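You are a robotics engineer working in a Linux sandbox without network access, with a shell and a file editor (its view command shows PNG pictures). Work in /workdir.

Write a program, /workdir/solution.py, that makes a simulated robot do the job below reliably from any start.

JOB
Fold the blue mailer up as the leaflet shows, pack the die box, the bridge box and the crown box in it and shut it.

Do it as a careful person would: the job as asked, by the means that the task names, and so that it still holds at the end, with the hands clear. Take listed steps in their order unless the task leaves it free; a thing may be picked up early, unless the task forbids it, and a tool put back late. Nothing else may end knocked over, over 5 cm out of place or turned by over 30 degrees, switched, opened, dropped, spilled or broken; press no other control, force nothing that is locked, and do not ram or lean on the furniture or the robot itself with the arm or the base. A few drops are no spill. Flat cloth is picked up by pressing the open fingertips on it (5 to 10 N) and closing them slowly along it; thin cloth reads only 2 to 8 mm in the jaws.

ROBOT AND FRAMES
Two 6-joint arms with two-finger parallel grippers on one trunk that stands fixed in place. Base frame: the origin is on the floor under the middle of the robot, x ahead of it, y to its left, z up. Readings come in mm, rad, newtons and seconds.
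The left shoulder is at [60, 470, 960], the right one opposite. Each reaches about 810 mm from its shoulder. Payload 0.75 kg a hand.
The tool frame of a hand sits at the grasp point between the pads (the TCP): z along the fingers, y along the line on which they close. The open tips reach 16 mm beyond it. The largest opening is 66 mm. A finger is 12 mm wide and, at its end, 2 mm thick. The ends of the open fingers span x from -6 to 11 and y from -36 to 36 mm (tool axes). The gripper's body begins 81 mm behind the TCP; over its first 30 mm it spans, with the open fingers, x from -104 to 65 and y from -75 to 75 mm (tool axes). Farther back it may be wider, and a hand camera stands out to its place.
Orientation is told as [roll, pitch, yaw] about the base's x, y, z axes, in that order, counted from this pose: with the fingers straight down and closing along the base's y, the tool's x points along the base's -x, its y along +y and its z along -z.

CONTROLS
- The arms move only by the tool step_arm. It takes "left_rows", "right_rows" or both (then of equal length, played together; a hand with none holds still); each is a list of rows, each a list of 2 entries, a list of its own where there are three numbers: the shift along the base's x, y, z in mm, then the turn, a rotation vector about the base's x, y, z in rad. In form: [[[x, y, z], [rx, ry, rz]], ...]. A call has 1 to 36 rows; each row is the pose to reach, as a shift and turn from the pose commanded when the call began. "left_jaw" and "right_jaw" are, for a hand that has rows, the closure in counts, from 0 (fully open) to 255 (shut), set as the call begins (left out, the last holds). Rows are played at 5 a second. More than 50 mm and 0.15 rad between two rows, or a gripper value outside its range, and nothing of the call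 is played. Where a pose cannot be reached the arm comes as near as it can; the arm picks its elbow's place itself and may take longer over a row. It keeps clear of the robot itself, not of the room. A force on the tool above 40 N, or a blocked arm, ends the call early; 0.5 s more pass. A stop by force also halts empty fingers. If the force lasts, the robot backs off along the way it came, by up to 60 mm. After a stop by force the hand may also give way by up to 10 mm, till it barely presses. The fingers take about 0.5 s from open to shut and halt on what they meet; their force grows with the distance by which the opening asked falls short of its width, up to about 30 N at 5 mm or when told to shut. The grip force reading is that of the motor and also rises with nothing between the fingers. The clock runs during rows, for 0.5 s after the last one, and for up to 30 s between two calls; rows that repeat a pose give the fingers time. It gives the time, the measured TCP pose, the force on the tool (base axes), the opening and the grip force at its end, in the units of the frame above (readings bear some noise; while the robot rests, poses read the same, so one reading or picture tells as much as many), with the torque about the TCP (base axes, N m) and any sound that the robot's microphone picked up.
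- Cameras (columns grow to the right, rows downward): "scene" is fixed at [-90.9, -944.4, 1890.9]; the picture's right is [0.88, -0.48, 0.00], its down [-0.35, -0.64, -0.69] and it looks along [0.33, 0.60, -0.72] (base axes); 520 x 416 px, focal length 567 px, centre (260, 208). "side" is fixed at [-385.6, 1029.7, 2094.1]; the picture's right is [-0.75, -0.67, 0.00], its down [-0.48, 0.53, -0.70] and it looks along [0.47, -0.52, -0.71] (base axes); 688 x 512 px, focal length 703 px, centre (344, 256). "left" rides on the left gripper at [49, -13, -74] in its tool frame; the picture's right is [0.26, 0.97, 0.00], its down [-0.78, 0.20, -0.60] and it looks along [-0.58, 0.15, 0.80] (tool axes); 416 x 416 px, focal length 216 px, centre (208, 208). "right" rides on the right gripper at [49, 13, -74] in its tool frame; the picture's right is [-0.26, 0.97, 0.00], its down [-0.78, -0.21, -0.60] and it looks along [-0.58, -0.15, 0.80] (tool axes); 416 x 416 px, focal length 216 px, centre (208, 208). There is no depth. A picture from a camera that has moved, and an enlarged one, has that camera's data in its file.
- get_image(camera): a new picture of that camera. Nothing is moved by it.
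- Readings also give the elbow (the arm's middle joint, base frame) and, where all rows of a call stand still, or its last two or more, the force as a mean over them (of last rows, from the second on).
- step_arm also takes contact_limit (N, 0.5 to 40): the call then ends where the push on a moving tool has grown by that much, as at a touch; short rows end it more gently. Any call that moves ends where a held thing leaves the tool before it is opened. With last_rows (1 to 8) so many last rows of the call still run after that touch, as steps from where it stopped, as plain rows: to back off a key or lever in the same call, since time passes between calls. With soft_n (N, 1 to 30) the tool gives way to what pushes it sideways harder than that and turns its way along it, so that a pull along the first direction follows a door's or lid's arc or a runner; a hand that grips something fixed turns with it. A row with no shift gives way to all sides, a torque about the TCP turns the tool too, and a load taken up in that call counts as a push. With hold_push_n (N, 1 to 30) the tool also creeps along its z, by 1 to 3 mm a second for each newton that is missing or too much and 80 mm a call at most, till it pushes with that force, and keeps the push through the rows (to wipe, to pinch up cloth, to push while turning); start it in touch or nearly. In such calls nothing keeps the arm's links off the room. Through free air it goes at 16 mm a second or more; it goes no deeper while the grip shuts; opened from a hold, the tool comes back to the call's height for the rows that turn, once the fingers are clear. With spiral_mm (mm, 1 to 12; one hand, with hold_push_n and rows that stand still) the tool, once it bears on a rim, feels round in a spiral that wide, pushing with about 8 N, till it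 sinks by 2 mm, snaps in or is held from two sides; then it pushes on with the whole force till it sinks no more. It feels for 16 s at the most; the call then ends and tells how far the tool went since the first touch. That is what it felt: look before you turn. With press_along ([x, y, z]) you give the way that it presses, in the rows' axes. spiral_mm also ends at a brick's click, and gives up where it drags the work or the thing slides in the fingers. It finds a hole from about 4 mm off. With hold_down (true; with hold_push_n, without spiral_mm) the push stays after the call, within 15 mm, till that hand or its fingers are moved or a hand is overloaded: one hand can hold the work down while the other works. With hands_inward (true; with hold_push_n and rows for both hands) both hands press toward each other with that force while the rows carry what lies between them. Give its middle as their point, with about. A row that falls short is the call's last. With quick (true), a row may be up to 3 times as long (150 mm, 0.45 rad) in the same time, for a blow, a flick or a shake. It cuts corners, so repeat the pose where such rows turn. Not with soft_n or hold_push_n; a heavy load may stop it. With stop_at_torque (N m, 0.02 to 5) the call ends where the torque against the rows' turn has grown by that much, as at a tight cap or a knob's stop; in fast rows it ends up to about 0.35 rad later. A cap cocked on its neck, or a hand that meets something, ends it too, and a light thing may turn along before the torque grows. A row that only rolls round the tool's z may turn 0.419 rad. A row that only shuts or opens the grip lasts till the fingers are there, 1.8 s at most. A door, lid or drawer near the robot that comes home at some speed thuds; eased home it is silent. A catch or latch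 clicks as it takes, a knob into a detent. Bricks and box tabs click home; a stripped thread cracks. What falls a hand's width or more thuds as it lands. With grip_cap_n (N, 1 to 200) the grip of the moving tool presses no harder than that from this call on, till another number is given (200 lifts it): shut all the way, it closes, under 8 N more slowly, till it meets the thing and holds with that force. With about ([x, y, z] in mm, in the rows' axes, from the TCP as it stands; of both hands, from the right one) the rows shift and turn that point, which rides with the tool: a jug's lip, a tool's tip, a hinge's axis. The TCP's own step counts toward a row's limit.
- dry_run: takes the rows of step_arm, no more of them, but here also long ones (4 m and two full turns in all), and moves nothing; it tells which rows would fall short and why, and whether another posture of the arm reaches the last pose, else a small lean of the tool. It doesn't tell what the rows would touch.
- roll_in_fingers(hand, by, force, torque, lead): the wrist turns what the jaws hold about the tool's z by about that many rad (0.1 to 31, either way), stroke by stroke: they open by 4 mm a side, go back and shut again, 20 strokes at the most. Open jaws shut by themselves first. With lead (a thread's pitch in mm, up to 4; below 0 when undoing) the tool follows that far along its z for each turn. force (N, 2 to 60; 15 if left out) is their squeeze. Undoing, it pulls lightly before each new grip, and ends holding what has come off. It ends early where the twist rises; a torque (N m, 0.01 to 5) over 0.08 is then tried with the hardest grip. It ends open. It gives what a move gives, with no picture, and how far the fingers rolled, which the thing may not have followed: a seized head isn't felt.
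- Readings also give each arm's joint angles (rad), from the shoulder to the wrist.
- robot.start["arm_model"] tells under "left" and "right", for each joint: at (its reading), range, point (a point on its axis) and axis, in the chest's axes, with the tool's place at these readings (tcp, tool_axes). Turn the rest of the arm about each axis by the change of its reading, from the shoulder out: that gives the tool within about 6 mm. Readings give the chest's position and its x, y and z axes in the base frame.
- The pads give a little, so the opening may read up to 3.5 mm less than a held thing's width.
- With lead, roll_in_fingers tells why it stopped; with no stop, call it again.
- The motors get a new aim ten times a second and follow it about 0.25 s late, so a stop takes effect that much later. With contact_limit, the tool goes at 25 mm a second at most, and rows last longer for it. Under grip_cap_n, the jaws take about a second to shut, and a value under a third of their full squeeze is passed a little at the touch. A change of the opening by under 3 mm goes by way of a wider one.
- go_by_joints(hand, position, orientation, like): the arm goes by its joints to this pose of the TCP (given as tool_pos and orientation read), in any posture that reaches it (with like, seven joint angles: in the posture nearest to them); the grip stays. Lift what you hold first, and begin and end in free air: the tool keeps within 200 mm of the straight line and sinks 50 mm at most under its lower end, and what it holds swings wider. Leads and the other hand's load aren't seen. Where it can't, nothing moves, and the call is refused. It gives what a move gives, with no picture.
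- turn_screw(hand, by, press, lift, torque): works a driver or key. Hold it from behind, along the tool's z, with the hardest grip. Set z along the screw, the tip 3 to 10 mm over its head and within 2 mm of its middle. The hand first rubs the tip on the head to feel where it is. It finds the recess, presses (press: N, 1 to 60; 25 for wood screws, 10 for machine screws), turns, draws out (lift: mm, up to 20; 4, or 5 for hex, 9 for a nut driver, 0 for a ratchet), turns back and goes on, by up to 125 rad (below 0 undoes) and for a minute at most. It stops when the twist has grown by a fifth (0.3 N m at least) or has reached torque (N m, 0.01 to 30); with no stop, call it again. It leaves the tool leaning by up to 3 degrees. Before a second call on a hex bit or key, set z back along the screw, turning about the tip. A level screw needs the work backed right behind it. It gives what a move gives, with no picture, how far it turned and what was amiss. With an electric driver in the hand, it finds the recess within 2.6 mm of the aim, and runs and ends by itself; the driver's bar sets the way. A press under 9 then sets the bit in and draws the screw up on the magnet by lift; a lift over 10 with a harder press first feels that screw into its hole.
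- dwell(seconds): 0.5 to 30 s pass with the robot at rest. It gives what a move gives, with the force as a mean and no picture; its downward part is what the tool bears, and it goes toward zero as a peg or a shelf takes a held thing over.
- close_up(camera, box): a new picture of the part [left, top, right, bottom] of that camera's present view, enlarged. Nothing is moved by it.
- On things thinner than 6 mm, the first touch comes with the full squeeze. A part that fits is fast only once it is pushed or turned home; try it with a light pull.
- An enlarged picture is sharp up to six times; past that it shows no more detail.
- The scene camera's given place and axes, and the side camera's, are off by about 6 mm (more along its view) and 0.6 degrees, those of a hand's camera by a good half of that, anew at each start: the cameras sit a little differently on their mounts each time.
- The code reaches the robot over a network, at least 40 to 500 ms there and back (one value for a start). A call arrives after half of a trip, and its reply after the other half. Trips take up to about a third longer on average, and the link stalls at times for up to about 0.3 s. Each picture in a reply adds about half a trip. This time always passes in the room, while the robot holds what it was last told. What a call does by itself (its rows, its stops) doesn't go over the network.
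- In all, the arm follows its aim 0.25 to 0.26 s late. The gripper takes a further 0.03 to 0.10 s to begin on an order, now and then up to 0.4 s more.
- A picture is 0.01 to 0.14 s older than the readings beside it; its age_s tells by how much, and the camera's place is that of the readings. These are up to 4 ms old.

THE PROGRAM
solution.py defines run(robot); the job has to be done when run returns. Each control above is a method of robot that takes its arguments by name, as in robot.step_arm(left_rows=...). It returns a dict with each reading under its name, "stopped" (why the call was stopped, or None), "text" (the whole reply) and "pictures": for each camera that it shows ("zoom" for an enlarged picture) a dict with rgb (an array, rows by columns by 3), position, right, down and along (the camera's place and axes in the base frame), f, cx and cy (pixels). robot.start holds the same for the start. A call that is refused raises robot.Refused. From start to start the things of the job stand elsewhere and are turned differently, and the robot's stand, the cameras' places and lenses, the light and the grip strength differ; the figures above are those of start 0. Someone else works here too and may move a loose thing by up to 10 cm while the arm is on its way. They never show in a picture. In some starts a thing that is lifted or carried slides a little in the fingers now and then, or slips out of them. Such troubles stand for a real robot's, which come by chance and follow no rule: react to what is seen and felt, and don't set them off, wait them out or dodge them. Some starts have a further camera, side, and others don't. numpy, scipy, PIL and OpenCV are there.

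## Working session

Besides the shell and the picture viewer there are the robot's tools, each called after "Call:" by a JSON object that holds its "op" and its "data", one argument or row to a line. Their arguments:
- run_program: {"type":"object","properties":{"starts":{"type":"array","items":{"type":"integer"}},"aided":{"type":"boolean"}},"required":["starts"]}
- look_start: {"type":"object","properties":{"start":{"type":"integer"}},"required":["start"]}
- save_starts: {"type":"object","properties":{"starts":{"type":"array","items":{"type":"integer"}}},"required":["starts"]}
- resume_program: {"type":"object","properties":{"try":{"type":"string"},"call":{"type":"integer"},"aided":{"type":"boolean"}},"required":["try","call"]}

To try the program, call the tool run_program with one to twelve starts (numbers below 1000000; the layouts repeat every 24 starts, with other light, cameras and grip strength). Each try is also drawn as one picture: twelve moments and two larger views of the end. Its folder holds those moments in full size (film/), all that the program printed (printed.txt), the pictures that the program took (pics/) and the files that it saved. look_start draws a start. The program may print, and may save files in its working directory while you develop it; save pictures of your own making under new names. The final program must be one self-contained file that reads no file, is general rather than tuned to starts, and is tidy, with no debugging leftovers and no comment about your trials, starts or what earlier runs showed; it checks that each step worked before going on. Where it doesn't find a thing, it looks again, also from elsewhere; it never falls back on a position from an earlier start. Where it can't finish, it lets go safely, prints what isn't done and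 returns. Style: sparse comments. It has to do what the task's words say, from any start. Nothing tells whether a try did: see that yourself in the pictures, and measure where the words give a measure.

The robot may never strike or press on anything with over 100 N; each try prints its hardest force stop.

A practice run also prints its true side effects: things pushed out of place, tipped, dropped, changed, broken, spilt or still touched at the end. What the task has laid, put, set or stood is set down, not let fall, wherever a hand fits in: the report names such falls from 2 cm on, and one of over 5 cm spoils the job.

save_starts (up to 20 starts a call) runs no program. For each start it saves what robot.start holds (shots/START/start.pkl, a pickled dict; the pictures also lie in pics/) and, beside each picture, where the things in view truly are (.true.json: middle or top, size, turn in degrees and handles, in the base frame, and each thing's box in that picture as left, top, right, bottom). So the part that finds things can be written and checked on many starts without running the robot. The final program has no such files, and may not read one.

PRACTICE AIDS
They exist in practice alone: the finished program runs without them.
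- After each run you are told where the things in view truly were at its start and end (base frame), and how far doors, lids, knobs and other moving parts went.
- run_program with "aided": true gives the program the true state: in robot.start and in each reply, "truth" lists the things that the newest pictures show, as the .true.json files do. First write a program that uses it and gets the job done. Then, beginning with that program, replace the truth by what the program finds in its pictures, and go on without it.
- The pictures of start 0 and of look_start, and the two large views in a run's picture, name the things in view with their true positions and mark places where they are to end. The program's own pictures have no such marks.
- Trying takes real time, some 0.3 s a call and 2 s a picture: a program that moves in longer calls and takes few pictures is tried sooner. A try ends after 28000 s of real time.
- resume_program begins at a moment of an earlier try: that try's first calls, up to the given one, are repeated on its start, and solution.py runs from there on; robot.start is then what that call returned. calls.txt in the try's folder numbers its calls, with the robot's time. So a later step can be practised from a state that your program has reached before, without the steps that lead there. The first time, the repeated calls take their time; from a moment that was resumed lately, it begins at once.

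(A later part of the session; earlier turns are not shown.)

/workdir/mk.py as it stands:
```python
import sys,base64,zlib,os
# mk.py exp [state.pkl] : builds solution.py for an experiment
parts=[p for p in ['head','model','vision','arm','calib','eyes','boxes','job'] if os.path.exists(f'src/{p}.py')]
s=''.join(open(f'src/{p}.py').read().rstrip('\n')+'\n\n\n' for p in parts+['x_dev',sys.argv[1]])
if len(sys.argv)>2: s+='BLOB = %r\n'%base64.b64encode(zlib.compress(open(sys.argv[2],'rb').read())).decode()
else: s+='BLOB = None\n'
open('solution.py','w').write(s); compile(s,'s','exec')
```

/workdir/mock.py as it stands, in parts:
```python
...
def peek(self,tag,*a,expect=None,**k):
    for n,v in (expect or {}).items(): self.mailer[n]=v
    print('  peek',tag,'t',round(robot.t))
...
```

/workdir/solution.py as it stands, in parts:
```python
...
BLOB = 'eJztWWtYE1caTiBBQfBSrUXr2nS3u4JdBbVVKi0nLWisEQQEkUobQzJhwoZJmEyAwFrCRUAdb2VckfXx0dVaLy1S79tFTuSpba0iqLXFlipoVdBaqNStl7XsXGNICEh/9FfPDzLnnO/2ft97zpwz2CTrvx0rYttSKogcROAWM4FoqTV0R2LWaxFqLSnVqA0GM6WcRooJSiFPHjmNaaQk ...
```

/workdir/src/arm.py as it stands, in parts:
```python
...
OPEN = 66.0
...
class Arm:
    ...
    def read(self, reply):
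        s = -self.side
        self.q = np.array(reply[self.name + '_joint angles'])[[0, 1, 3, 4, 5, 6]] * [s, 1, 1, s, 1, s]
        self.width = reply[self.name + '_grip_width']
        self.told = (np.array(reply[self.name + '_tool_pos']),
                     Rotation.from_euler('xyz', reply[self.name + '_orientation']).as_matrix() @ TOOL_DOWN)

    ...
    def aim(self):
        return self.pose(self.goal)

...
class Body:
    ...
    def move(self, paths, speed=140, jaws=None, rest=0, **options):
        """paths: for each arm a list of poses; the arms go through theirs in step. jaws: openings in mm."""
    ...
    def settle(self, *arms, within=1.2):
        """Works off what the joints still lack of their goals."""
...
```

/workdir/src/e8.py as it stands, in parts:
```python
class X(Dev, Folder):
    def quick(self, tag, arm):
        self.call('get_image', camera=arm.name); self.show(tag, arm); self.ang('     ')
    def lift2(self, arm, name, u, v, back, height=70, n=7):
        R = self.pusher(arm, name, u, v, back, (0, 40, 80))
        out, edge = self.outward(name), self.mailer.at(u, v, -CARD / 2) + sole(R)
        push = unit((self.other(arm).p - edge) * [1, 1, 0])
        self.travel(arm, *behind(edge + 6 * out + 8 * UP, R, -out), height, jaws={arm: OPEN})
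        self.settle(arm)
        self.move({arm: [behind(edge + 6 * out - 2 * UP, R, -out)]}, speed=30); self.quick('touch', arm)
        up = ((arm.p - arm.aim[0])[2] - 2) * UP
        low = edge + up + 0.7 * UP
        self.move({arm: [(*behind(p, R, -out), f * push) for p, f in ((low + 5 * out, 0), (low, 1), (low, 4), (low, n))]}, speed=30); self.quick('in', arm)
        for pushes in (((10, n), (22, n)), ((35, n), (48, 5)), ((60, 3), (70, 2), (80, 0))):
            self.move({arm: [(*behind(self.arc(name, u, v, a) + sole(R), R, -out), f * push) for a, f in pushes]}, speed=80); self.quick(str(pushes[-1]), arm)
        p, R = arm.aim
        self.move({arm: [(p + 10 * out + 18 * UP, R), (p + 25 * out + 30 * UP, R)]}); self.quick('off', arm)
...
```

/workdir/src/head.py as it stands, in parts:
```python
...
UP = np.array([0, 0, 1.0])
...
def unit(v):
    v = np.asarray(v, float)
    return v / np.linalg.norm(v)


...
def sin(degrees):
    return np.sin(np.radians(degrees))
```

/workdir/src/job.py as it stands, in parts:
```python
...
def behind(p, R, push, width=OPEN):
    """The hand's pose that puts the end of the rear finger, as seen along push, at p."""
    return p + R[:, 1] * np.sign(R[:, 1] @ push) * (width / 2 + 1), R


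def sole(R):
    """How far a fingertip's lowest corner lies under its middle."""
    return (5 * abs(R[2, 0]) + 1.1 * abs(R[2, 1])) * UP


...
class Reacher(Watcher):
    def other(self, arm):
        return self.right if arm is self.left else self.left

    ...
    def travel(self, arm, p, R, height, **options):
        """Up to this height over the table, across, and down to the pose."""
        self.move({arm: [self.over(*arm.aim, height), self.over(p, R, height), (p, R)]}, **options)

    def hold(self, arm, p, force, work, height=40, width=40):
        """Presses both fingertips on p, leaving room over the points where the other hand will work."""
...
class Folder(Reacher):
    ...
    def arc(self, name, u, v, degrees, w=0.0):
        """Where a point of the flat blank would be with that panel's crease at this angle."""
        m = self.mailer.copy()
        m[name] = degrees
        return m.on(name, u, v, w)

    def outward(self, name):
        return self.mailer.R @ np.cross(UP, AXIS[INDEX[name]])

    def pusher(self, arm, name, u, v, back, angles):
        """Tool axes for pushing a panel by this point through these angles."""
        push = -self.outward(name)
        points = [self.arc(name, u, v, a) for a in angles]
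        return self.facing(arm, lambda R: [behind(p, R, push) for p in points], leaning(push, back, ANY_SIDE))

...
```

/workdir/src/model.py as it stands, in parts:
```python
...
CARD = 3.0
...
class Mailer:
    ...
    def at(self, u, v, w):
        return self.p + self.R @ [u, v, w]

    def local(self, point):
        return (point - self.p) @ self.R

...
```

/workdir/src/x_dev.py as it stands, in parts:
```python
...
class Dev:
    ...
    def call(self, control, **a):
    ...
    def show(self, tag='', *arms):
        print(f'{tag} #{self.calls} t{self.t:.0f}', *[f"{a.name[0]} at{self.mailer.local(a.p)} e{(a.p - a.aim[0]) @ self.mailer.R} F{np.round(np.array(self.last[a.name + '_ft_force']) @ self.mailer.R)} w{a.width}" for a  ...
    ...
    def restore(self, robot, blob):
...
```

```bash
cd /workdir; python - <<'E'
s=open('/workdir/src/e8.py').read()
a=s.index("        for pushes in"); b=s.index("def run")
s=s[:a]+'''        path = [(self.arc(name, u, v, a) + sole(R), f * push) for a, f in ((33, n), (60, 4), (80, 0.1))]
        path += [(path[-1][0] + 10 * out + 18 * UP, 0 * UP), (path[-1][0] + 30 * out + 25 * UP, 0 * UP)]
        self.move({arm: [(*behind(p, R, -out), f) for p, f in path]}, speed=230); self.quick('off', arm)
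'''+s[b:]
open('/workdir/src/e8.py','w').write(s)
E
python mk.py e8 runs/023_start22/state_lifted.pkl; python mock.py 2>&1 | grep  'MOCK\|rror\|Trou'
```

```text
   MOCK call 64 right body on table 730
   MOCK call 64 right body near ('inner', -1)
```

Call:
{"op": "resume_program", "data": {
  "try": "023_start22",
  "call": 51,
  "aided": true
}}

```text
start 22: the program ran to its end; ended at 129 s after 20 calls; force stops 0; side effects: case mailer right side is still touched; picture: runs/028_start22/film.png
truly, at the start (base frame, mm): blue mailer middle [374.0, 163.0, 741.0], turned -80.0 degrees; die box middle [587.0, -188.0, 755.0], turned -87.0 degrees; blue mailer inside top [378.0, 164.0, 743.0], turned -80.0 degrees; bridge box middle [502.0, -183.0, 754.0], turned -94.0 degrees; crown box middle [422.0, -178.0, 754.0], turned -100.0 degrees; blue mailer front wall middle [286.0, 148.0, 741.0], turned to 0.0 degrees (shut 90.0, open 0.0); blue mailer right front ear middle [306.0, 40.0, 741.0], turned to -0.0 degrees (shut 90.0, open 0.0); blue mailer right outer wall middle [395.0, 44.0, 741.0], turned to -0.0 degrees (shut 90.0, open 0.0); blue mailer right wall top middle [401.0, 9.0, 741.0], turned to 0.0 degrees (shut 90.0, open 0.0); blue mailer back wall middle [461.0, 179.0, 741.0], turned to 0.0 degrees (shut 90.0, open 0.0); blue mailer left front ear middle [268.0, 256.0, 741.0], turned to -0.0 degrees (shut 90.0, open 0.0); blue mailer right back ear middle [479.0, 70.0, 741.0], turned to 0.0 degrees (shut 90.0, open 0.0); blue mailer left outer wall middle [353.0, 282.0, 741.0], turned to -0.0 degrees (shut 90.0, open 0.0); blue mailer right inner wall middle [407.0, -26.0, 741.0], turned to 0.0 degrees (shut 90.0, open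 0.0); blue mailer left wall top middle [346.0, 318.0, 741.0], turned to 0.0 degrees (shut 90.0, open 0.0); blue mailer left back ear middle [441.0, 287.0, 741.0], turned to 0.0 degrees (shut 90.0, open 0.0)
truly, at the end (base frame, mm): blue mailer middle [396.0, 155.0, 742.0], turned -88.0 degrees; die box middle [587.0, -188.0, 755.0], turned -87.0 degrees; blue mailer inside top [400.0, 155.0, 743.0], turned -88.0 degrees; bridge box middle [502.0, -183.0, 754.0], turned -94.0 degrees; crown box middle [422.0, -178.0, 754.0], turned -100.0 degrees; blue mailer right outer wall middle [401.0, 34.0, 741.0], turned to 0.0 degrees (shut 90.0, open 0.0); blue mailer right wall top middle [402.0, -2.0, 741.0], turned to 0.9 degrees (shut 90.0, open 0.0); blue mailer right back ear middle [488.0, 48.0, 742.0], turned to 0.2 degrees (shut 90.0, open 0.0); blue mailer right inner wall middle [404.0, -37.0, 742.0], turned to -0.0 degrees (shut 90.0, open 0.0); blue mailer right front ear middle [313.0, 41.0, 742.0], turned to 0.2 degrees (shut 90.0, open 0.0); blue mailer front wall middle [307.0, 151.0, 742.0], turned to 0.0 degrees (shut 90.0, open 0.0); blue mailer back wall middle [485.0, 158.0, 742.0], turned to 0.0 degrees (shut 90.0, open 0.0); blue mailer right lid wing middle [577.0, 61.0, 742.0], turned to 0.2 degrees (shut 90.0, open 0.0); blue mailer lid middle [572.0, 162.0, 742.0], turned to -0.0 degrees (shut 90.0, open 0.0); blue mailer left front ear middle [304.0, 261.0, 742.0], turned to -0.0 degrees (shut 90.0, open 0.0); blue mailer left back ear middle [480.0, 245.0, 767.0], turned to 85.4 degrees (shut 90.0, open 0.0)
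truly, parts that move: blue mailer front wall turns from 90 (shut) to 0 (open) degrees: 0 at the start, 0 to 0.2 on the way, 0 at the end; blue mailer right front ear turns from 90 (shut) to 0 (open) degrees: -0 at the start, -0 to 0.2 on the way, 0.2 at the end; blue mailer right outer wall turns from 90 (shut) to 0 (open) degrees: -0 at the start, -0.2 to -0 on the way, 0 at the end; blue mailer right wall top turns from 90 (shut) to 0 (open) degrees: 0 at the start, 0 to 1.7 on the way, 0.9 at the end; blue mailer back wall turns from 90 (shut) to 0 (open) degrees: 0 at the start, 0 to 0.1 on the way, 0 at the end; blue mailer left front ear turns from 90 (shut) to 0 (open) degrees: -0 at the start, -0 to -0 on the way, -0 at the end; blue mailer right back ear turns from 90 (shut) to 0 (open) degrees: 0 at the start, 0 to 0.2 on the way, 0.2 at the end; blue mailer left outer wall turns from 90 (shut) to 0 (open) degrees: -0 at the start, -0 to -0 on the way, -0 at the end
   0 [385.0, 161.0, 742.0] -83.0 0 rwt=2
     right z[0.14, 0.69, -0.71] x[-0.1 -0.7 -0.7]
hold #57 t114 r at[  23.5 -113.7    5.3] e[-1.5  1.3  0.3] F[ 1.  5. 26.] w39.3
   0 [385.0, 157.0, 742.0] -84.0 0 lbe=85
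     left z[0.13, -0.34, -0.93] x[-0.  -0.9  0.3]
touch #63 t121 l at[-94.5 -70.8   4.5] e[-0.7  1.2  1.5] F[-4.  5. 12.] w66.1
         [385.0, 157.0, 742.0] -84.0 0 
in #65 t123 l at[-88.6 -74.    6. ] e[-0.8 -2.   0.8] F[-16.   6.   7.] w66.1
         [386.0, 157.0, 741.0] -85.0 0 
off #67 t126 l at[-64.1 -73.8  95.9] e[ 0.  -1.8  0.3] F[ 5. -8. -5.] w66.1
         [396.0, 155.0, 742.0] -88.0 0 lbe=85
   lifted [396.0, 155.0, 742.0] -88.0 0 lbe=85
== state lifted after call 71, t 126
```

```bash
cd /workdir; cat > src/e8.py <<'E'
class X(Dev, Folder):
    def quick(self, tag, arm):
        self.call('get_image', camera=arm.name); R = arm.R; o = self.other(arm)
        y = R[:, 1] * np.sign(R[:, 1] @ self.mailer.R[:, 0])
        tip = self.mailer.local(arm.p - 34 * y - sole(R)); t = self.now.get('blue mailer', {}); w = self.now.get('blue mailer front wall', {})
        print(tag, f"t{self.t:.1f} tip{tip} hold{self.mailer.local(o.p)} fw {w.get('now')} z_edge {65 * sin(w.get('now', 0)) - 1.5:.1f} piv {w.get('pivot')} ax {w.get('axis')} F{np.round(np.array(self.last[arm.name + '_ft_force']) @ self.mailer.R)}")
    def lift2(self, arm, name, u, v, back, height=70, n=7, angles=()):
        R = self.pusher(arm, name, u, v, back, (0, 20, 40))
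        out, edge = self.outward(name), self.mailer.at(u, v, -CARD / 2) + sole(R)
        push = unit((self.other(arm).p - edge) * [1, 1, 0])
        self.travel(arm, *behind(edge + 6 * out + 8 * UP, R, -out), height, jaws={arm: OPEN})
        self.settle(arm)
        self.move({arm: [behind(edge + 6 * out - 2 * UP, R, -out)]}, speed=30); self.quick('touch', arm)
        up = ((arm.p - arm.aim[0])[2] - 2) * UP
        low = edge + up + 0.7 * UP
        self.move({arm: [(*behind(p, R, -out), f * push) for p, f in ((low + 5 * out, 0), (low, 1), (low, 4), (low, n))]}, speed=30); self.quick('in', arm)
        for a in angles:
            self.move({arm: [(*behind(self.arc(name, u, v, a) + sole(R), R, -out), n * push)]}, speed=80); self.quick(str(a), arm)
            if a == 10:
                self.call('dwell', seconds=1.5); self.quick('wait', arm)
            if a > 8 and self.now.get('blue mailer front wall', {}).get('now', 0) < 0.3 * a: break
        p, R = arm.aim
        self.move({arm: [(p + 10 * out + 18 * UP, R), (p + 25 * out + 30 * UP, R)]}); self.quick('off', arm)
def run(robot):
    b = X.__new__(X).restore(robot, BLOB)
    m = b.mailer; L, Rr = b.arms; b.peek('0', hands=[], save=False)
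    b.move({L: [(m.at(-20, 60, 150), L.aim[1])]}); b.hold(Rr, m.at(25, -115, 1.5), 26, [m.at(-10, -40, 0)]); b.show('hold', Rr)
    b.peek('0', hands=[], save=False)
    b.lift2(L, 'front', -121.5, -72, (8,), angles=(3, 6, 10, 14, 18, 22, 28, 36)); b.peek('lifted', hands=[], save=False)
E
python mk.py e8 runs/023_start22/state_lifted.pkl
```

```text
(no output)
```

Call:
{"op": "resume_program", "data": {
  "try": "023_start22",
  "call": 51,
  "aided": true
}}

```text
start 22: the program ran to its end; ended at 145 s after 36 calls; force stops 0; side effects: case mailer right side is still touched; picture: runs/029_start22/film.png
truly, at the start (base frame, mm): blue mailer middle [374.0, 163.0, 741.0], turned -80.0 degrees; die box middle [587.0, -188.0, 755.0], turned -87.0 degrees; blue mailer inside top [378.0, 164.0, 743.0], turned -80.0 degrees; bridge box middle [502.0, -183.0, 754.0], turned -94.0 degrees; crown box middle [422.0, -178.0, 754.0], turned -100.0 degrees; blue mailer front wall middle [286.0, 148.0, 741.0], turned to 0.0 degrees (shut 90.0, open 0.0); blue mailer right front ear middle [306.0, 40.0, 741.0], turned to -0.0 degrees (shut 90.0, open 0.0); blue mailer right outer wall middle [395.0, 44.0, 741.0], turned to -0.0 degrees (shut 90.0, open 0.0); blue mailer right wall top middle [401.0, 9.0, 741.0], turned to 0.0 degrees (shut 90.0, open 0.0); blue mailer back wall middle [461.0, 179.0, 741.0], turned to 0.0 degrees (shut 90.0, open 0.0); blue mailer left front ear middle [268.0, 256.0, 741.0], turned to -0.0 degrees (shut 90.0, open 0.0); blue mailer right back ear middle [479.0, 70.0, 741.0], turned to 0.0 degrees (shut 90.0, open 0.0); blue mailer left outer wall middle [353.0, 282.0, 741.0], turned to -0.0 degrees (shut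 90.0, open 0.0); blue mailer right inner wall middle [407.0, -26.0, 741.0], turned to 0.0 degrees (shut 90.0, open 0.0); blue mailer left wall top middle [346.0, 318.0, 741.0], turned to 0.0 degrees (shut 90.0, open 0.0); blue mailer left back ear middle [441.0, 287.0, 741.0], turned to 0.0 degrees (shut 90.0, open 0.0)
truly, at the end (base frame, mm): blue mailer middle [397.0, 155.0, 742.0], turned -87.0 degrees; die box middle [587.0, -188.0, 755.0], turned -87.0 degrees; blue mailer inside top [401.0, 155.0, 743.0], turned -87.0 degrees; bridge box middle [502.0, -183.0, 754.0], turned -94.0 degrees; crown box middle [422.0, -178.0, 754.0], turned -100.0 degrees; blue mailer right outer wall middle [402.0, 34.0, 741.0], turned to 0.0 degrees (shut 90.0, open 0.0); blue mailer right wall top middle [404.0, -2.0, 741.0], turned to 1.0 degrees (shut 90.0, open 0.0); blue mailer right back ear middle [489.0, 49.0, 742.0], turned to 0.4 degrees (shut 90.0, open 0.0); blue mailer right inner wall middle [406.0, -37.0, 742.0], turned to -0.0 degrees (shut 90.0, open 0.0); blue mailer right front ear middle [314.0, 41.0, 746.0], turned to 0.1 degrees (shut 90.0, open 0.0); blue mailer front wall middle [308.0, 151.0, 746.0], turned to 7.5 degrees (shut 90.0, open 0.0); blue mailer back wall middle [486.0, 159.0, 742.0], turned to 0.0 degrees (shut 90.0, open 0.0); blue mailer right lid wing middle [578.0, 62.0, 742.0], turned to 0.3 degrees (shut 90.0, open 0.0); blue mailer left front ear middle [304.0, 261.0, 746.0], turned to -0.0 degrees (shut 90.0, open 0.0); blue mailer lid middle [573.0, 163.0, 742.0], turned to -0.0 degrees (shut 90.0, open 0.0); blue mailer left back ear middle [480.0, 246.0, 767.0], turned to 85.4 degrees (shut 90.0, open 0.0)
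truly, parts that move: blue mailer front wall turns from 90 (shut) to 0 (open) degrees: 0 at the start, 0 to 28.4 on the way, 7.5 at the end; blue mailer right front ear turns from 90 (shut) to 0 (open) degrees: -0 at the start, -0 to 0.1 on the way, 0.1 at the end; blue mailer right outer wall turns from 90 (shut) to 0 (open) degrees: -0 at the start, -0.2 to 0.3 on the way, 0 at the end; blue mailer right wall top turns from 90 (shut) to 0 (open) degrees: 0 at the start, 0 to 1.7 on the way, 1 at the end; blue mailer back wall turns from 90 (shut) to 0 (open) degrees: 0 at the start, 0 to 0.1 on the way, 0 at the end; blue mailer left front ear turns from 90 (shut) to 0 (open) degrees: -0 at the start, -0 to -0 on the way, -0 at the end; blue mailer right back ear turns from 90 (shut) to 0 (open) degrees: 0 at the start, 0 to 0.4 on the way, 0.4 at the end; blue mailer left outer wall turns from 90 (shut) to 0 (open) degrees: -0 at the start, -0.1 to -0 on the way, -0.1 at the end
   0 [385.0, 161.0, 742.0] -83.0 0 rwt=2
     right z[0.14, 0.69, -0.71] x[-0.1 -0.7 -0.7]
hold #57 t114 r at[  24.4 -113.7    5.3] e[-0.6  1.3  0.3] F[ 2.  5. 26.] w38.8
   0 [386.0, 158.0, 742.0] -84.0 0 lbe=86 rwt=1
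     left z[0.14, -0.17, -0.98] x[-0.  -1.   0.2]
touch t123.5 tip[-126.9  -74.    -1.6] hold[  25.4 -109.9    6.2] fw 0.2 z_edge -1.3 piv [329.0, 152.0, 742.0] ax [-0.1, 0.99, 0.0] F[-3.  8.  6.]
in t125.9 tip[-121.6  -72.3   -2.2] hold[  27.4 -111.7    6.1] fw 0.2 z_edge -1.3 piv [333.0, 152.0, 742.0] ax [-0.08, 1.0, 0.0] F[-16.   5.   2.]
3 t127.6 tip[-119.4  -71.9   -0.6] hold[  28.3 -112.5    6.1] fw 1.4 z_edge 0.1 piv [335.0, 152.0, 742.0] ax [-0.07, 1.0, 0.0] F[-10.  -2.  -7.]
6 t129.3 tip[-118.5  -71.9    3.6] hold[  28.8 -112.9    6.1] fw 4.9 z_edge 4.1 piv [337.0, 152.0, 742.0] ax [-0.06, 1.0, 0.0] F[-10.  -4.  -7.]
10 t131.0 tip[-117.5  -71.7    8.6] hold[  28.8 -112.9    6.1] fw 9.4 z_edge 9.1 piv [337.0, 152.0, 742.0] ax [-0.06, 1.0, 0.0] F[-11.  -3.  -8.]
wait t133.9 tip[-116.8  -70.8    8.5] hold[  29.5 -114.1    5.6] fw 9.9 z_edge 9.7 piv [338.0, 152.0, 742.0] ax [-0.06, 1.0, 0.01] F[-11.  -1.  -7.]
14 t135.6 tip[-115.8  -70.8   12.3] hold[  29.5 -114.1    5.6] fw 13.1 z_edge 13.2 piv [339.0, 152.0, 742.0] ax [-0.05, 1.0, 0.01] F[-12.  -0.  -7.]
18 t137.3 tip[-113.8  -71.    18. ] hold[  29.5 -114.1    5.6] fw 18.2 z_edge 18.8 piv [340.0, 152.0, 742.0] ax [-0.05, 1.0, 0.01] F[-12.  -0.  -8.]
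22 t139.0 tip[-112.2  -71.6   23. ] hold[  29.5 -114.1    5.6] fw 22.4 z_edge 23.3 piv [340.0, 152.0, 742.0] ax [-0.05, 1.0, 0.01] F[-13.   0.  -7.]
28 t140.7 tip[-109.4  -70.8   28.8] hold[  30.5 -114.9    5.6] fw 7.5 z_edge 7.0 piv [340.0, 152.0, 742.0] ax [-0.05, 1.0, 0.0] F[-13.   4.  -5.]
off t142.8 tip[-137.4  -71.9   60.3] hold[  30.8 -114.6    6.9] fw 7.5 z_edge 7.0 piv [340.0, 152.0, 742.0] ax [-0.05, 1.0, 0.0] F[ 5. -8. -4.]
   lifted [397.0, 155.0, 742.0] -87.0 0 fw=8 lbe=85 rwt=1
```

```bash
cd /workdir && ls src && wc -l src/*.py
```

```text
arm.py
calib.py
e1.py
e2.py
e3.py
e4.py
e5.py
e6.py
e7.py
e8.py
eyes.py
head.py
job.py
model.py
vision.py
x_dev.py
x_lib.py
  225 src/arm.py
   79 src/calib.py
   20 src/e1.py
   27 src/e2.py
   17 src/e3.py
   32 src/e4.py
   28 src/e5.py
   21 src/e6.py
   11 src/e7.py
   29 src/e8.py
  117 src/eyes.py
   36 src/head.py
  129 src/job.py
  141 src/model.py
  206 src/vision.py
   79 src/x_dev.py
   75 src/x_lib.py
 1272 total
```

```bash
cd /workdir && cat src/head.py src/model.py src/arm.py
```

```text
import copy

import cv2
import numpy as np
from scipy.optimize import least_squares
from scipy.spatial.distance import cdist
from scipy.spatial.transform import Rotation

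UP = np.array([0, 0, 1.0])


class Trouble(Exception):
    """A step that could not be done."""


def turn(vector):
    return Rotation.from_rotvec(vector).as_matrix()


def rotvec(R):
    return Rotation.from_matrix(R).as_rotvec()


def unit(v):
    v = np.asarray(v, float)
    return v / np.linalg.norm(v)


def cos(degrees):
    return np.cos(np.radians(degrees))


def sin(degrees):
    return np.sin(np.radians(degrees))


# ---------------------------------------------------------------- the mailer
# Mailer axes: u toward the lid, v to the left, w up from the card's middle plane.
TABLE = 740.0
CARD = 3.0
HALF_U, HALF_V, WALL = 56.5, 88.25, 65.0


def _mirror(half):
    return half + [(u, -v) for u, v in reversed(half)]


def _arc(u, v, r, a0, a1, n):
    return [(u + r * np.cos(a), v + r * np.sin(a)) for a in np.radians(np.linspace(a0, a1, n))]


def _panels():
    """name: (parent, a point on the crease, direction away from it, outline)"""
    ear = [(59.9, 85), (59.9, 133.7), (63.5, 137.3), (103.3, 137.3), (117.2, 113.1), (119.7, 85)]
    wing = [(125.0, 76.7), (126.5, 86.6), (129.9, 96.5), (135.8, 105.8), (144.8, 114.5), (156.4, 124),
            (169.7, 133.4), (204.5, 133.4), (225.0, 76.7)]
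    out = {
        'base': (None, (0, 0), (1, 0), _mirror([(-HALF_U, HALF_V), (HALF_U, HALF_V)])),
        'front': ('base', (-HALF_U, 0), (-1, 0), _mirror([(-121.5, 86), (-HALF_U, 86)])),
        'back': ('base', (HALF_U, 0), (1, 0), _mirror([(HALF_U, 86), (121.5, 86)])),
        'lid': ('back', (121.5, 0), (1, 0), _mirror([(121.5, 78), (231.3, 78)])),
        'tuck': ('lid', (231.3, 0), (1, 0), _mirror([(231.3, 72.7)] + _arc(268.5, 50.7, 22, 90, 0, 5))),
    }
    for s in (1, -1):
        def side(points, su=1):
            return [(su * u, s * v) for u, v in points]
        out['front_ear', s] = ('front', (0, 85 * s), (0, s), side(ear, -1))
        out['back_ear', s] = ('back', (0, 85 * s), (0, s), side(ear))
        out['wing', s] = ('lid', (0, 76.7 * s), (0, s), side(wing))
        out['outer', s] = ('base', (0, HALF_V * s), (0, s),
                           side([(-58, HALF_V), (-58, 153.25), (58, 153.25), (58, HALF_V)]))
        out['top', s] = (('outer', s), (0, 153.25 * s), (0, s),
                         side([(-53.8, 153.25), (-53.8, 160.25), (53.8, 160.25), (53.8, 153.25)]))
        out['inner', s] = (('top', s), (0, 160.25 * s), (0, s),
                           side([(-53.8, 160.25), (-50.8, 223.2), (50.8, 223.2), (53.8, 160.25)]))
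    return out


PANELS = _panels()
NAMES = list(PANELS)
INDEX = {n: i for i, n in enumerate(NAMES)}
PARENT = [INDEX.get(PANELS[n][0], -1) for n in NAMES]
PIVOT = np.array([[*PANELS[n][1], 0] for n in NAMES], float)
AXIS = np.cross([[*PANELS[n][2], 0] for n in NAMES], [0, 0, 1.0])
OUTLINE = [np.array(PANELS[n][3], float) for n in NAMES]
MOVES = np.eye(len(NAMES), dtype=bool)
for _i in range(1, len(NAMES)):
    MOVES[_i] |= MOVES[PARENT[_i]]


def _inside(i, uv, margin=0.0):
    """Which of these points of the flat blank lie in panel i, grown by margin."""
    a = OUTLINE[i]
    e = np.roll(a, -1, 0) - a
    n = np.column_stack([e[:, 1], -e[:, 0]]) / np.linalg.norm(e, axis=1)[:, None]
    n *= np.sign(((a - a.mean(0)) * n).sum(1))[:, None]
    return (uv @ n.T - (a * n).sum(1) < margin).all(-1)


def _edge_samples(step=4.0):
    """Rows of panel, u, v, outward normal, and the crease that the edge lies on (0 for a cut edge)."""
    rows = []

    def add(i, a, b, centre, sign=1):
        a, b = np.asarray(a, float), np.asarray(b, float)
        length = np.linalg.norm(b - a)
        n = np.array([b[1] - a[1], a[0] - b[0]]) / length
        n *= sign * np.sign(n @ (a - centre))
        count = max(1, int(length / step))
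        for t in (np.arange(count) + 0.5) / count:
            p = a + t * (b - a)
            crease = 0
            for j in range(len(NAMES)):
                if sign > 0 and (PARENT[j] == i or PARENT[i] == j) and _inside(j, (p + 0.7 * n)[None])[0]:
                    crease = max(i, j)
            notch = NAMES[i] == 'front' and p[0] < -121 and abs(p[1]) < 12
            tab = abs(p[1]) > 223 and 17 < abs(p[0]) < 42
            if not notch and not tab:
                rows.append([i, *p, *n, crease])

    for i, poly in enumerate(OUTLINE):
        for a, b in zip(poly, np.roll(poly, -1, 0)):
            add(i, a, b, poly.mean(0))
    for su in (1, -1):
        for sv in (1, -1):
            slot = np.array([(18, 79), (41.6, 79), (41.6, 83.3), (18, 83.3)]) * [su, sv]
            for a, b in zip(slot, np.roll(slot, -1, 0)):
                add(0, a, b, slot.mean(0), -1)
    notch = _arc(-121.5, 0, 10.5, -75, 75, 6)
    for a, b in zip(notch, notch[1:]):
        add(INDEX['front'], a, b, np.array([-121.5, 0]), -1)
    return np.array(rows)


EDGES = _edge_samples()


class Mailer:
    """The mailer's pose and the angles of its creases."""

    def __init__(self, x, y, yaw):
        self.p = np.array([x, y, TABLE + CARD / 2])
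        self.R = turn([0, 0, yaw])
        self.angle = np.zeros(len(NAMES))

    def copy(self):
        return copy.deepcopy(self)

    def __getitem__(self, name):
        return np.degrees(self.angle[INDEX[name]])

    def __setitem__(self, name, degrees):
        self.angle[INDEX[name]] = np.radians(degrees)

    @property
    def yaw(self):
        return np.arctan2(self.R[1, 0], self.R[0, 0])

    def at(self, u, v, w):
        return self.p + self.R @ [u, v, w]

    def local(self, point):
        return (point - self.p) @ self.R

    def frames(self):
        Rs, ps = [self.R], [self.p]
        folds = Rotation.from_rotvec(AXIS * self.angle[:, None]).as_matrix()
        for i in range(1, len(NAMES)):
            R = Rs[PARENT[i]] @ folds[i]
            ps.append(ps[PARENT[i]] + (Rs[PARENT[i]] - R) @ PIVOT[i])
            Rs.append(R)
        return np.array(Rs), np.array(ps)

    def on(self, name, u, v, w=0.0):
        """Where a point of the flat blank now is."""
        Rs, ps = self.frames()
        return ps[INDEX[name]] + Rs[INDEX[name]] @ [u, v, w]
# ---------------------------------------------------------------- the arms
TOOL_DOWN = np.diag([-1.0, 1, -1])
TIP = np.array([3.2, 0, 16.0])
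OPEN = 66.0


def _spin(axis, a):
    c, s = np.cos(a), np.sin(a)
    return np.array({'x': [[1, 0, 0], [0, c, -s], [0, s, c]], 'y': [[c, 0, s], [0, 1, 0], [-s, 0, c]],
                     'z': [[c, -s, 0], [s, c, 0], [0, 0, 1]]}[axis])


def pointing(heading, dip=90, roll=0):
    """Tool axes with the fingers at this heading and dip; without roll they close level, across the heading."""
    heading, dip, roll = np.radians([heading, dip, roll])
    return _spin('z', heading) @ _spin('y', dip - np.pi / 2) @ TOOL_DOWN @ _spin('z', roll)


# Points on the hand's body, from the fingertips: fingers' roots, slide rail, both cameras, wrist.
BODY = np.array([(x, y, z) for xs, ys, zs in (((-28, 28), (-55, 0, 55), (-68,)),
                                              ((-22, 22), np.linspace(-78, 78, 5), (-97, -127)),
                                              ((62,), (-20, 20), (-82, -110)),
                                              ((-58, -108), (-20, 20), (-116, -161)),
                                              ((-30, 30), (-30, 30), (-170, -220)))
                 for x in xs for y in ys for z in zs], float)


class Arm:
    """One arm. Joints: azimuth, shoulder, elbow, forearm roll, wrist pitch, wrist roll.

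    Its poses are those of the point midway between the fingertips, corrected by the calibration."""
    LOW = np.array([-3.0, -1.7, 0.55, -2.95, 0.25, -2.95])
    HIGH = np.array([3.0, 1.2, 3.0, 2.95, 2.1, 2.95])
    STIFFNESS = np.array([43, 265, 227, 10.4, 37, 10.4])
    UPPER, FORE, HAND = 305.94, 300.0, 199.7
    BEND = np.arctan2(60, 300)
    FLANGE = np.array([[0, 0, 1.0], [0, 1, 0], [-1, 0, 0]])

    def __init__(self, name, start):
        self.name, self.side = name, 1 if name == 'left' else -1
        self.shoulder = np.array(start['chest position']) + [60, 470 * self.side, 0]
        self.offset, self.mount = np.zeros(6), np.zeros(6)
        self.read(start)
        self.restart(self.tool(self.q))

    def read(self, reply):
        s = -self.side
        self.q = np.array(reply[self.name + '_joint angles'])[[0, 1, 3, 4, 5, 6]] * [s, 1, 1, s, 1, s]
        self.width = reply[self.name + '_grip_width']
        self.told = (np.array(reply[self.name + '_tool_pos']),
                     Rotation.from_euler('xyz', reply[self.name + '_orientation']).as_matrix() @ TOOL_DOWN)

    def restart(self, sent):
        self.sent, self.goal = sent, self.q.copy()
        self.way, self.trim, self.force = np.zeros(6), np.zeros(6), np.zeros(3)

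    def chain(self, q):
        """Elbow, wrist and the tool's axes."""
        R = _spin('z', q[0])
        elbow = self.shoulder + R @ _spin('y', q[1] + self.BEND)[:, 2] * self.UPPER
        R = R @ _spin('y', q[1] + q[2] - np.pi / 2)
        return elbow, elbow + R[:, 0] * self.FORE, R @ _spin('x', q[3]) @ _spin('y', q[4]) @ _spin('x', q[5]) @ self.FLANGE

    def tool(self, q):
        _, wrist, R = self.chain(q)
        return wrist + R[:, 2] * self.HAND, R

    def pose(self, q):
        p, R = self.tool(q + self.offset)
        return p + R @ TIP, R

    @property
    def p(self):
        return self.pose(self.q)[0]

    @property
    def R(self):
        return self.pose(self.q)[1]

    @property
    def aim(self):
        return self.pose(self.goal)

    def joints(self, p, R):
        d = p - R @ TIP - R[:, 2] * self.HAND - self.shoulder
        a, b, reach = self.UPPER, self.FORE, np.linalg.norm(d)
        lift = np.arccos(np.clip((a * a + reach * reach - b * b) / (2 * a * reach), -1, 1))
        bend = np.arccos(np.clip((reach * reach - a * a - b * b) / (2 * a * b), -1, 1))
        q = [np.arctan2(d[1], d[0]), np.arctan2(np.hypot(d[0], d[1]), d[2]) - lift - self.BEND, bend + self.BEND]
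        W = (_spin('z', q[0]) @ _spin('y', q[1] + q[2] - np.pi / 2)).T @ R @ self.FLANGE.T
        wrist = [np.arctan2(W[1, 0], -W[2, 0]), np.arccos(np.clip(W[0, 0], -1, 1)), np.arctan2(W[0, 1], W[0, 2])]
        return np.array(q + wrist) - self.offset

    def room(self, poses):
        """How far, in rad, these poses in a row stay from the joints' limits."""
        q = np.unwrap([self.joints(*pose[:2]) for pose in poses], axis=0)
        return min((q - self.LOW).min(), (self.HIGH - q).min())

    def torque(self, q, force):
        here = self.pose(q)[0]
        return np.array([(self.pose(q + 1e-3 * e)[0] - here) @ force for e in np.eye(6)])

    def command(self, q, force):
        """Takes q as the next goal; gives the pose to ask for, allowing for sag, friction and a force to exert."""
        elbow, wrist, R = self.chain(q)
        out = np.array([np.cos(q[0]), np.sin(q[0]), 0])
        upper, fore, hand = (elbow - self.shoulder) @ out, (wrist - elbow) @ out, R[:, 2] @ out
        sag = np.array([0, 0.0564 * upper + 0.0386 * fore + 2.84 * hand, 0.0273 * fore + 2 * hand, 0, 0, 0])
        sag[3:5] = 5 * np.hypot(*R[:2, 2]) * np.array([0, np.cos(q[3])])
        friction = np.array([5.4, 0.5 + 0.53 * abs(sag[1]), 6.9, 2.5, 2.2, 5.0])
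        spring = self.torque(q, force) / self.STIFFNESS if force.any() else 0
        self.way = np.clip(self.way + (q - self.goal) / 0.0015, -1, 1)
        self.trim *= np.exp(-np.abs(q - self.goal) / 0.15)
        self.goal, self.force = q, force
        return self.tool(q + (self.way * friction - sag) / 1000 + spring + self.trim)

    def between(self, a, b, t):
        """The pose at share t of the way between two sets of joint angles."""
        (p0, R0), (p1, R1) = self.pose(a), self.pose(b)
        if np.abs(b - a)[3:].max() < 0.8:
            R = turn(t * rotvec(R1 @ R0.T)) @ R0
        else:
            R = self.pose(a + t * (b - a))[1]
        return p0 + t * (p1 - p0), R

    def camera(self, picture):
        """Where the hand's camera is said to sit, in tool axes."""
        p, R = self.told
        axes = np.column_stack([picture['right'], picture['down'], picture['along']])
        return (np.array(picture['position']) - p) @ R, Rotation.from_matrix(R.T @ axes).as_matrix()


def counts(width):
    return int(np.interp(width, [0, 0.5, 4, 14, 25, 45, 56, OPEN], [255, 250, 240, 200, 160, 80, 40, 0]))


class Body:
    """Both arms, moved along fingertip poses (place, axes) or (place, axes, force to exert)."""

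    def __init__(self, robot):
        self.robot = robot
        self.left, self.right = self.arms = [Arm(name, robot.start) for name in ('left', 'right')]

    def call(self, control, **arguments):
        reply = getattr(self.robot, control)(**arguments)
        if 'left_tool_pos' in reply:
            for arm in self.arms:
                arm.read(reply)
        return reply

    def jump(self, arm, p, R):
        """Goes by the joints, in free air; afterwards the commanded pose is known for sure."""
        q = arm.joints(p, R)
        p, R = arm.tool(q)
        s = -arm.side
        self.call('go_by_joints', hand=arm.name, position=p.tolist(), like=np.insert(q * [s, 1, 1, s, 1, s], 2, 0).tolist(),
                  orientation=Rotation.from_matrix(R @ TOOL_DOWN).as_euler('xyz').tolist())
        arm.restart((p, R))

    def move(self, paths, speed=140, jaws=None, rest=0, **options):
        """paths: for each arm a list of poses; the arms go through theirs in step. jaws: openings in mm."""
        plans = {arm: [] for arm in paths}
        for k in range(max(map(len, paths.values()))):
            legs, rows = {}, 1
            for arm, path in paths.items():
                p, R, *force = path[min(k, len(path) - 1)]
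                q0, f0 = plans[arm][-1] if plans[arm] else (arm.goal, arm.force)
                q = arm.joints(np.asarray(p, float), R)
                if np.linalg.norm(arm.pose(q)[0] - p) > 3:
                    raise Trouble(f'the {arm.name} arm cannot reach {np.round(p)}')
                legs[arm] = q0, q, f0, np.array(force[0] if force else np.zeros(3), float)
                probes = [arm.between(q0, q, t) for t in np.linspace(0, 1, 5)]
                swing = 4 * max(np.linalg.norm(rotvec(b[1] @ a[1].T)) for a, b in zip(probes, probes[1:]))
                rows = max(rows, swing / min(0.115, speed / 700), np.linalg.norm(p - probes[0][0]) / (speed / 5),
                           np.linalg.norm(legs[arm][3] - f0) / 4)
            rows = int(np.ceil(rows))
            for arm, (q0, q, f0, f) in legs.items():
                plans[arm] += [(arm.joints(*arm.between(q0, q, t)), f0 + t * (f - f0)) for t in np.arange(1, rows + 1) / rows]
        poses = {arm: [arm.command(*step) for step in plan + plan[-1:] * rest] for arm, plan in plans.items()}
        options.update({arm.name + '_jaw': counts(width) for arm, width in (jaws or {}).items()})
        self.play(poses, options)

    def play(self, poses, options):
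        def gap(a, b):
            return max(np.linalg.norm(a[0] - b[0]) / 48, np.linalg.norm(rotvec(a[1] @ b[1].T)) / 0.145)

        while any(poses.values()):
            rows, last = {arm: [] for arm in poses}, {arm: arm.sent for arm in poses}
            for _ in range(36):
                if not any(poses.values()) or any(r and np.linalg.norm(r[-1][1]) > 2.8 for r in rows.values()):
                    break
                share = 1 / np.ceil(max(gap(poses[arm][0], last[arm]) for arm in poses) + 1e-9)
                for arm in poses:
                    (p0, R0), (p, R) = last[arm], poses[arm].pop(0) if share == 1 else poses[arm][0]
                    p, R = last[arm] = p0 + share * (p - p0), turn(share * rotvec(R @ R0.T)) @ R0
                    rows[arm].append([(p - arm.sent[0]).tolist(), rotvec(R @ arm.sent[1].T).tolist()])
            reply = self.call('step_arm', **{arm.name + '_rows': rows[arm] for arm in rows}, **options)
            short = [key for key in reply if 'out of reach' in key or 'short' in key]
            for arm in poses:
                arm.sent = last[arm]
            if reply['stopped'] or short:
                for arm in poses:
                    arm.restart(arm.told)
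                raise Trouble(f"a move was cut short: {reply['stopped'] or short[0]}")

    def settle(self, *arms, within=1.2):
        """Works off what the joints still lack of their goals."""
        for _ in range(3):
            poses = {}
            for arm in arms:
                if np.linalg.norm(arm.p - arm.aim[0]) > within:
                    lack = arm.goal - arm.q
                    off = np.abs(lack) > 0.0012
                    onward = np.sign(lack) * arm.way > 0.5
                    arm.trim += np.clip(lack, -0.03, 0.03) * (off & onward)
                    arm.way = np.where(off, np.sign(lack), arm.way)
                    poses[arm] = [arm.command(arm.goal, arm.force)]
            if not poses:
                break
            self.play(poses, {})

    def grip(self, arm, width, **options):
        self.move({arm: [(*arm.aim, arm.force)]}, jaws={arm: width}, rest=1, **options)
```

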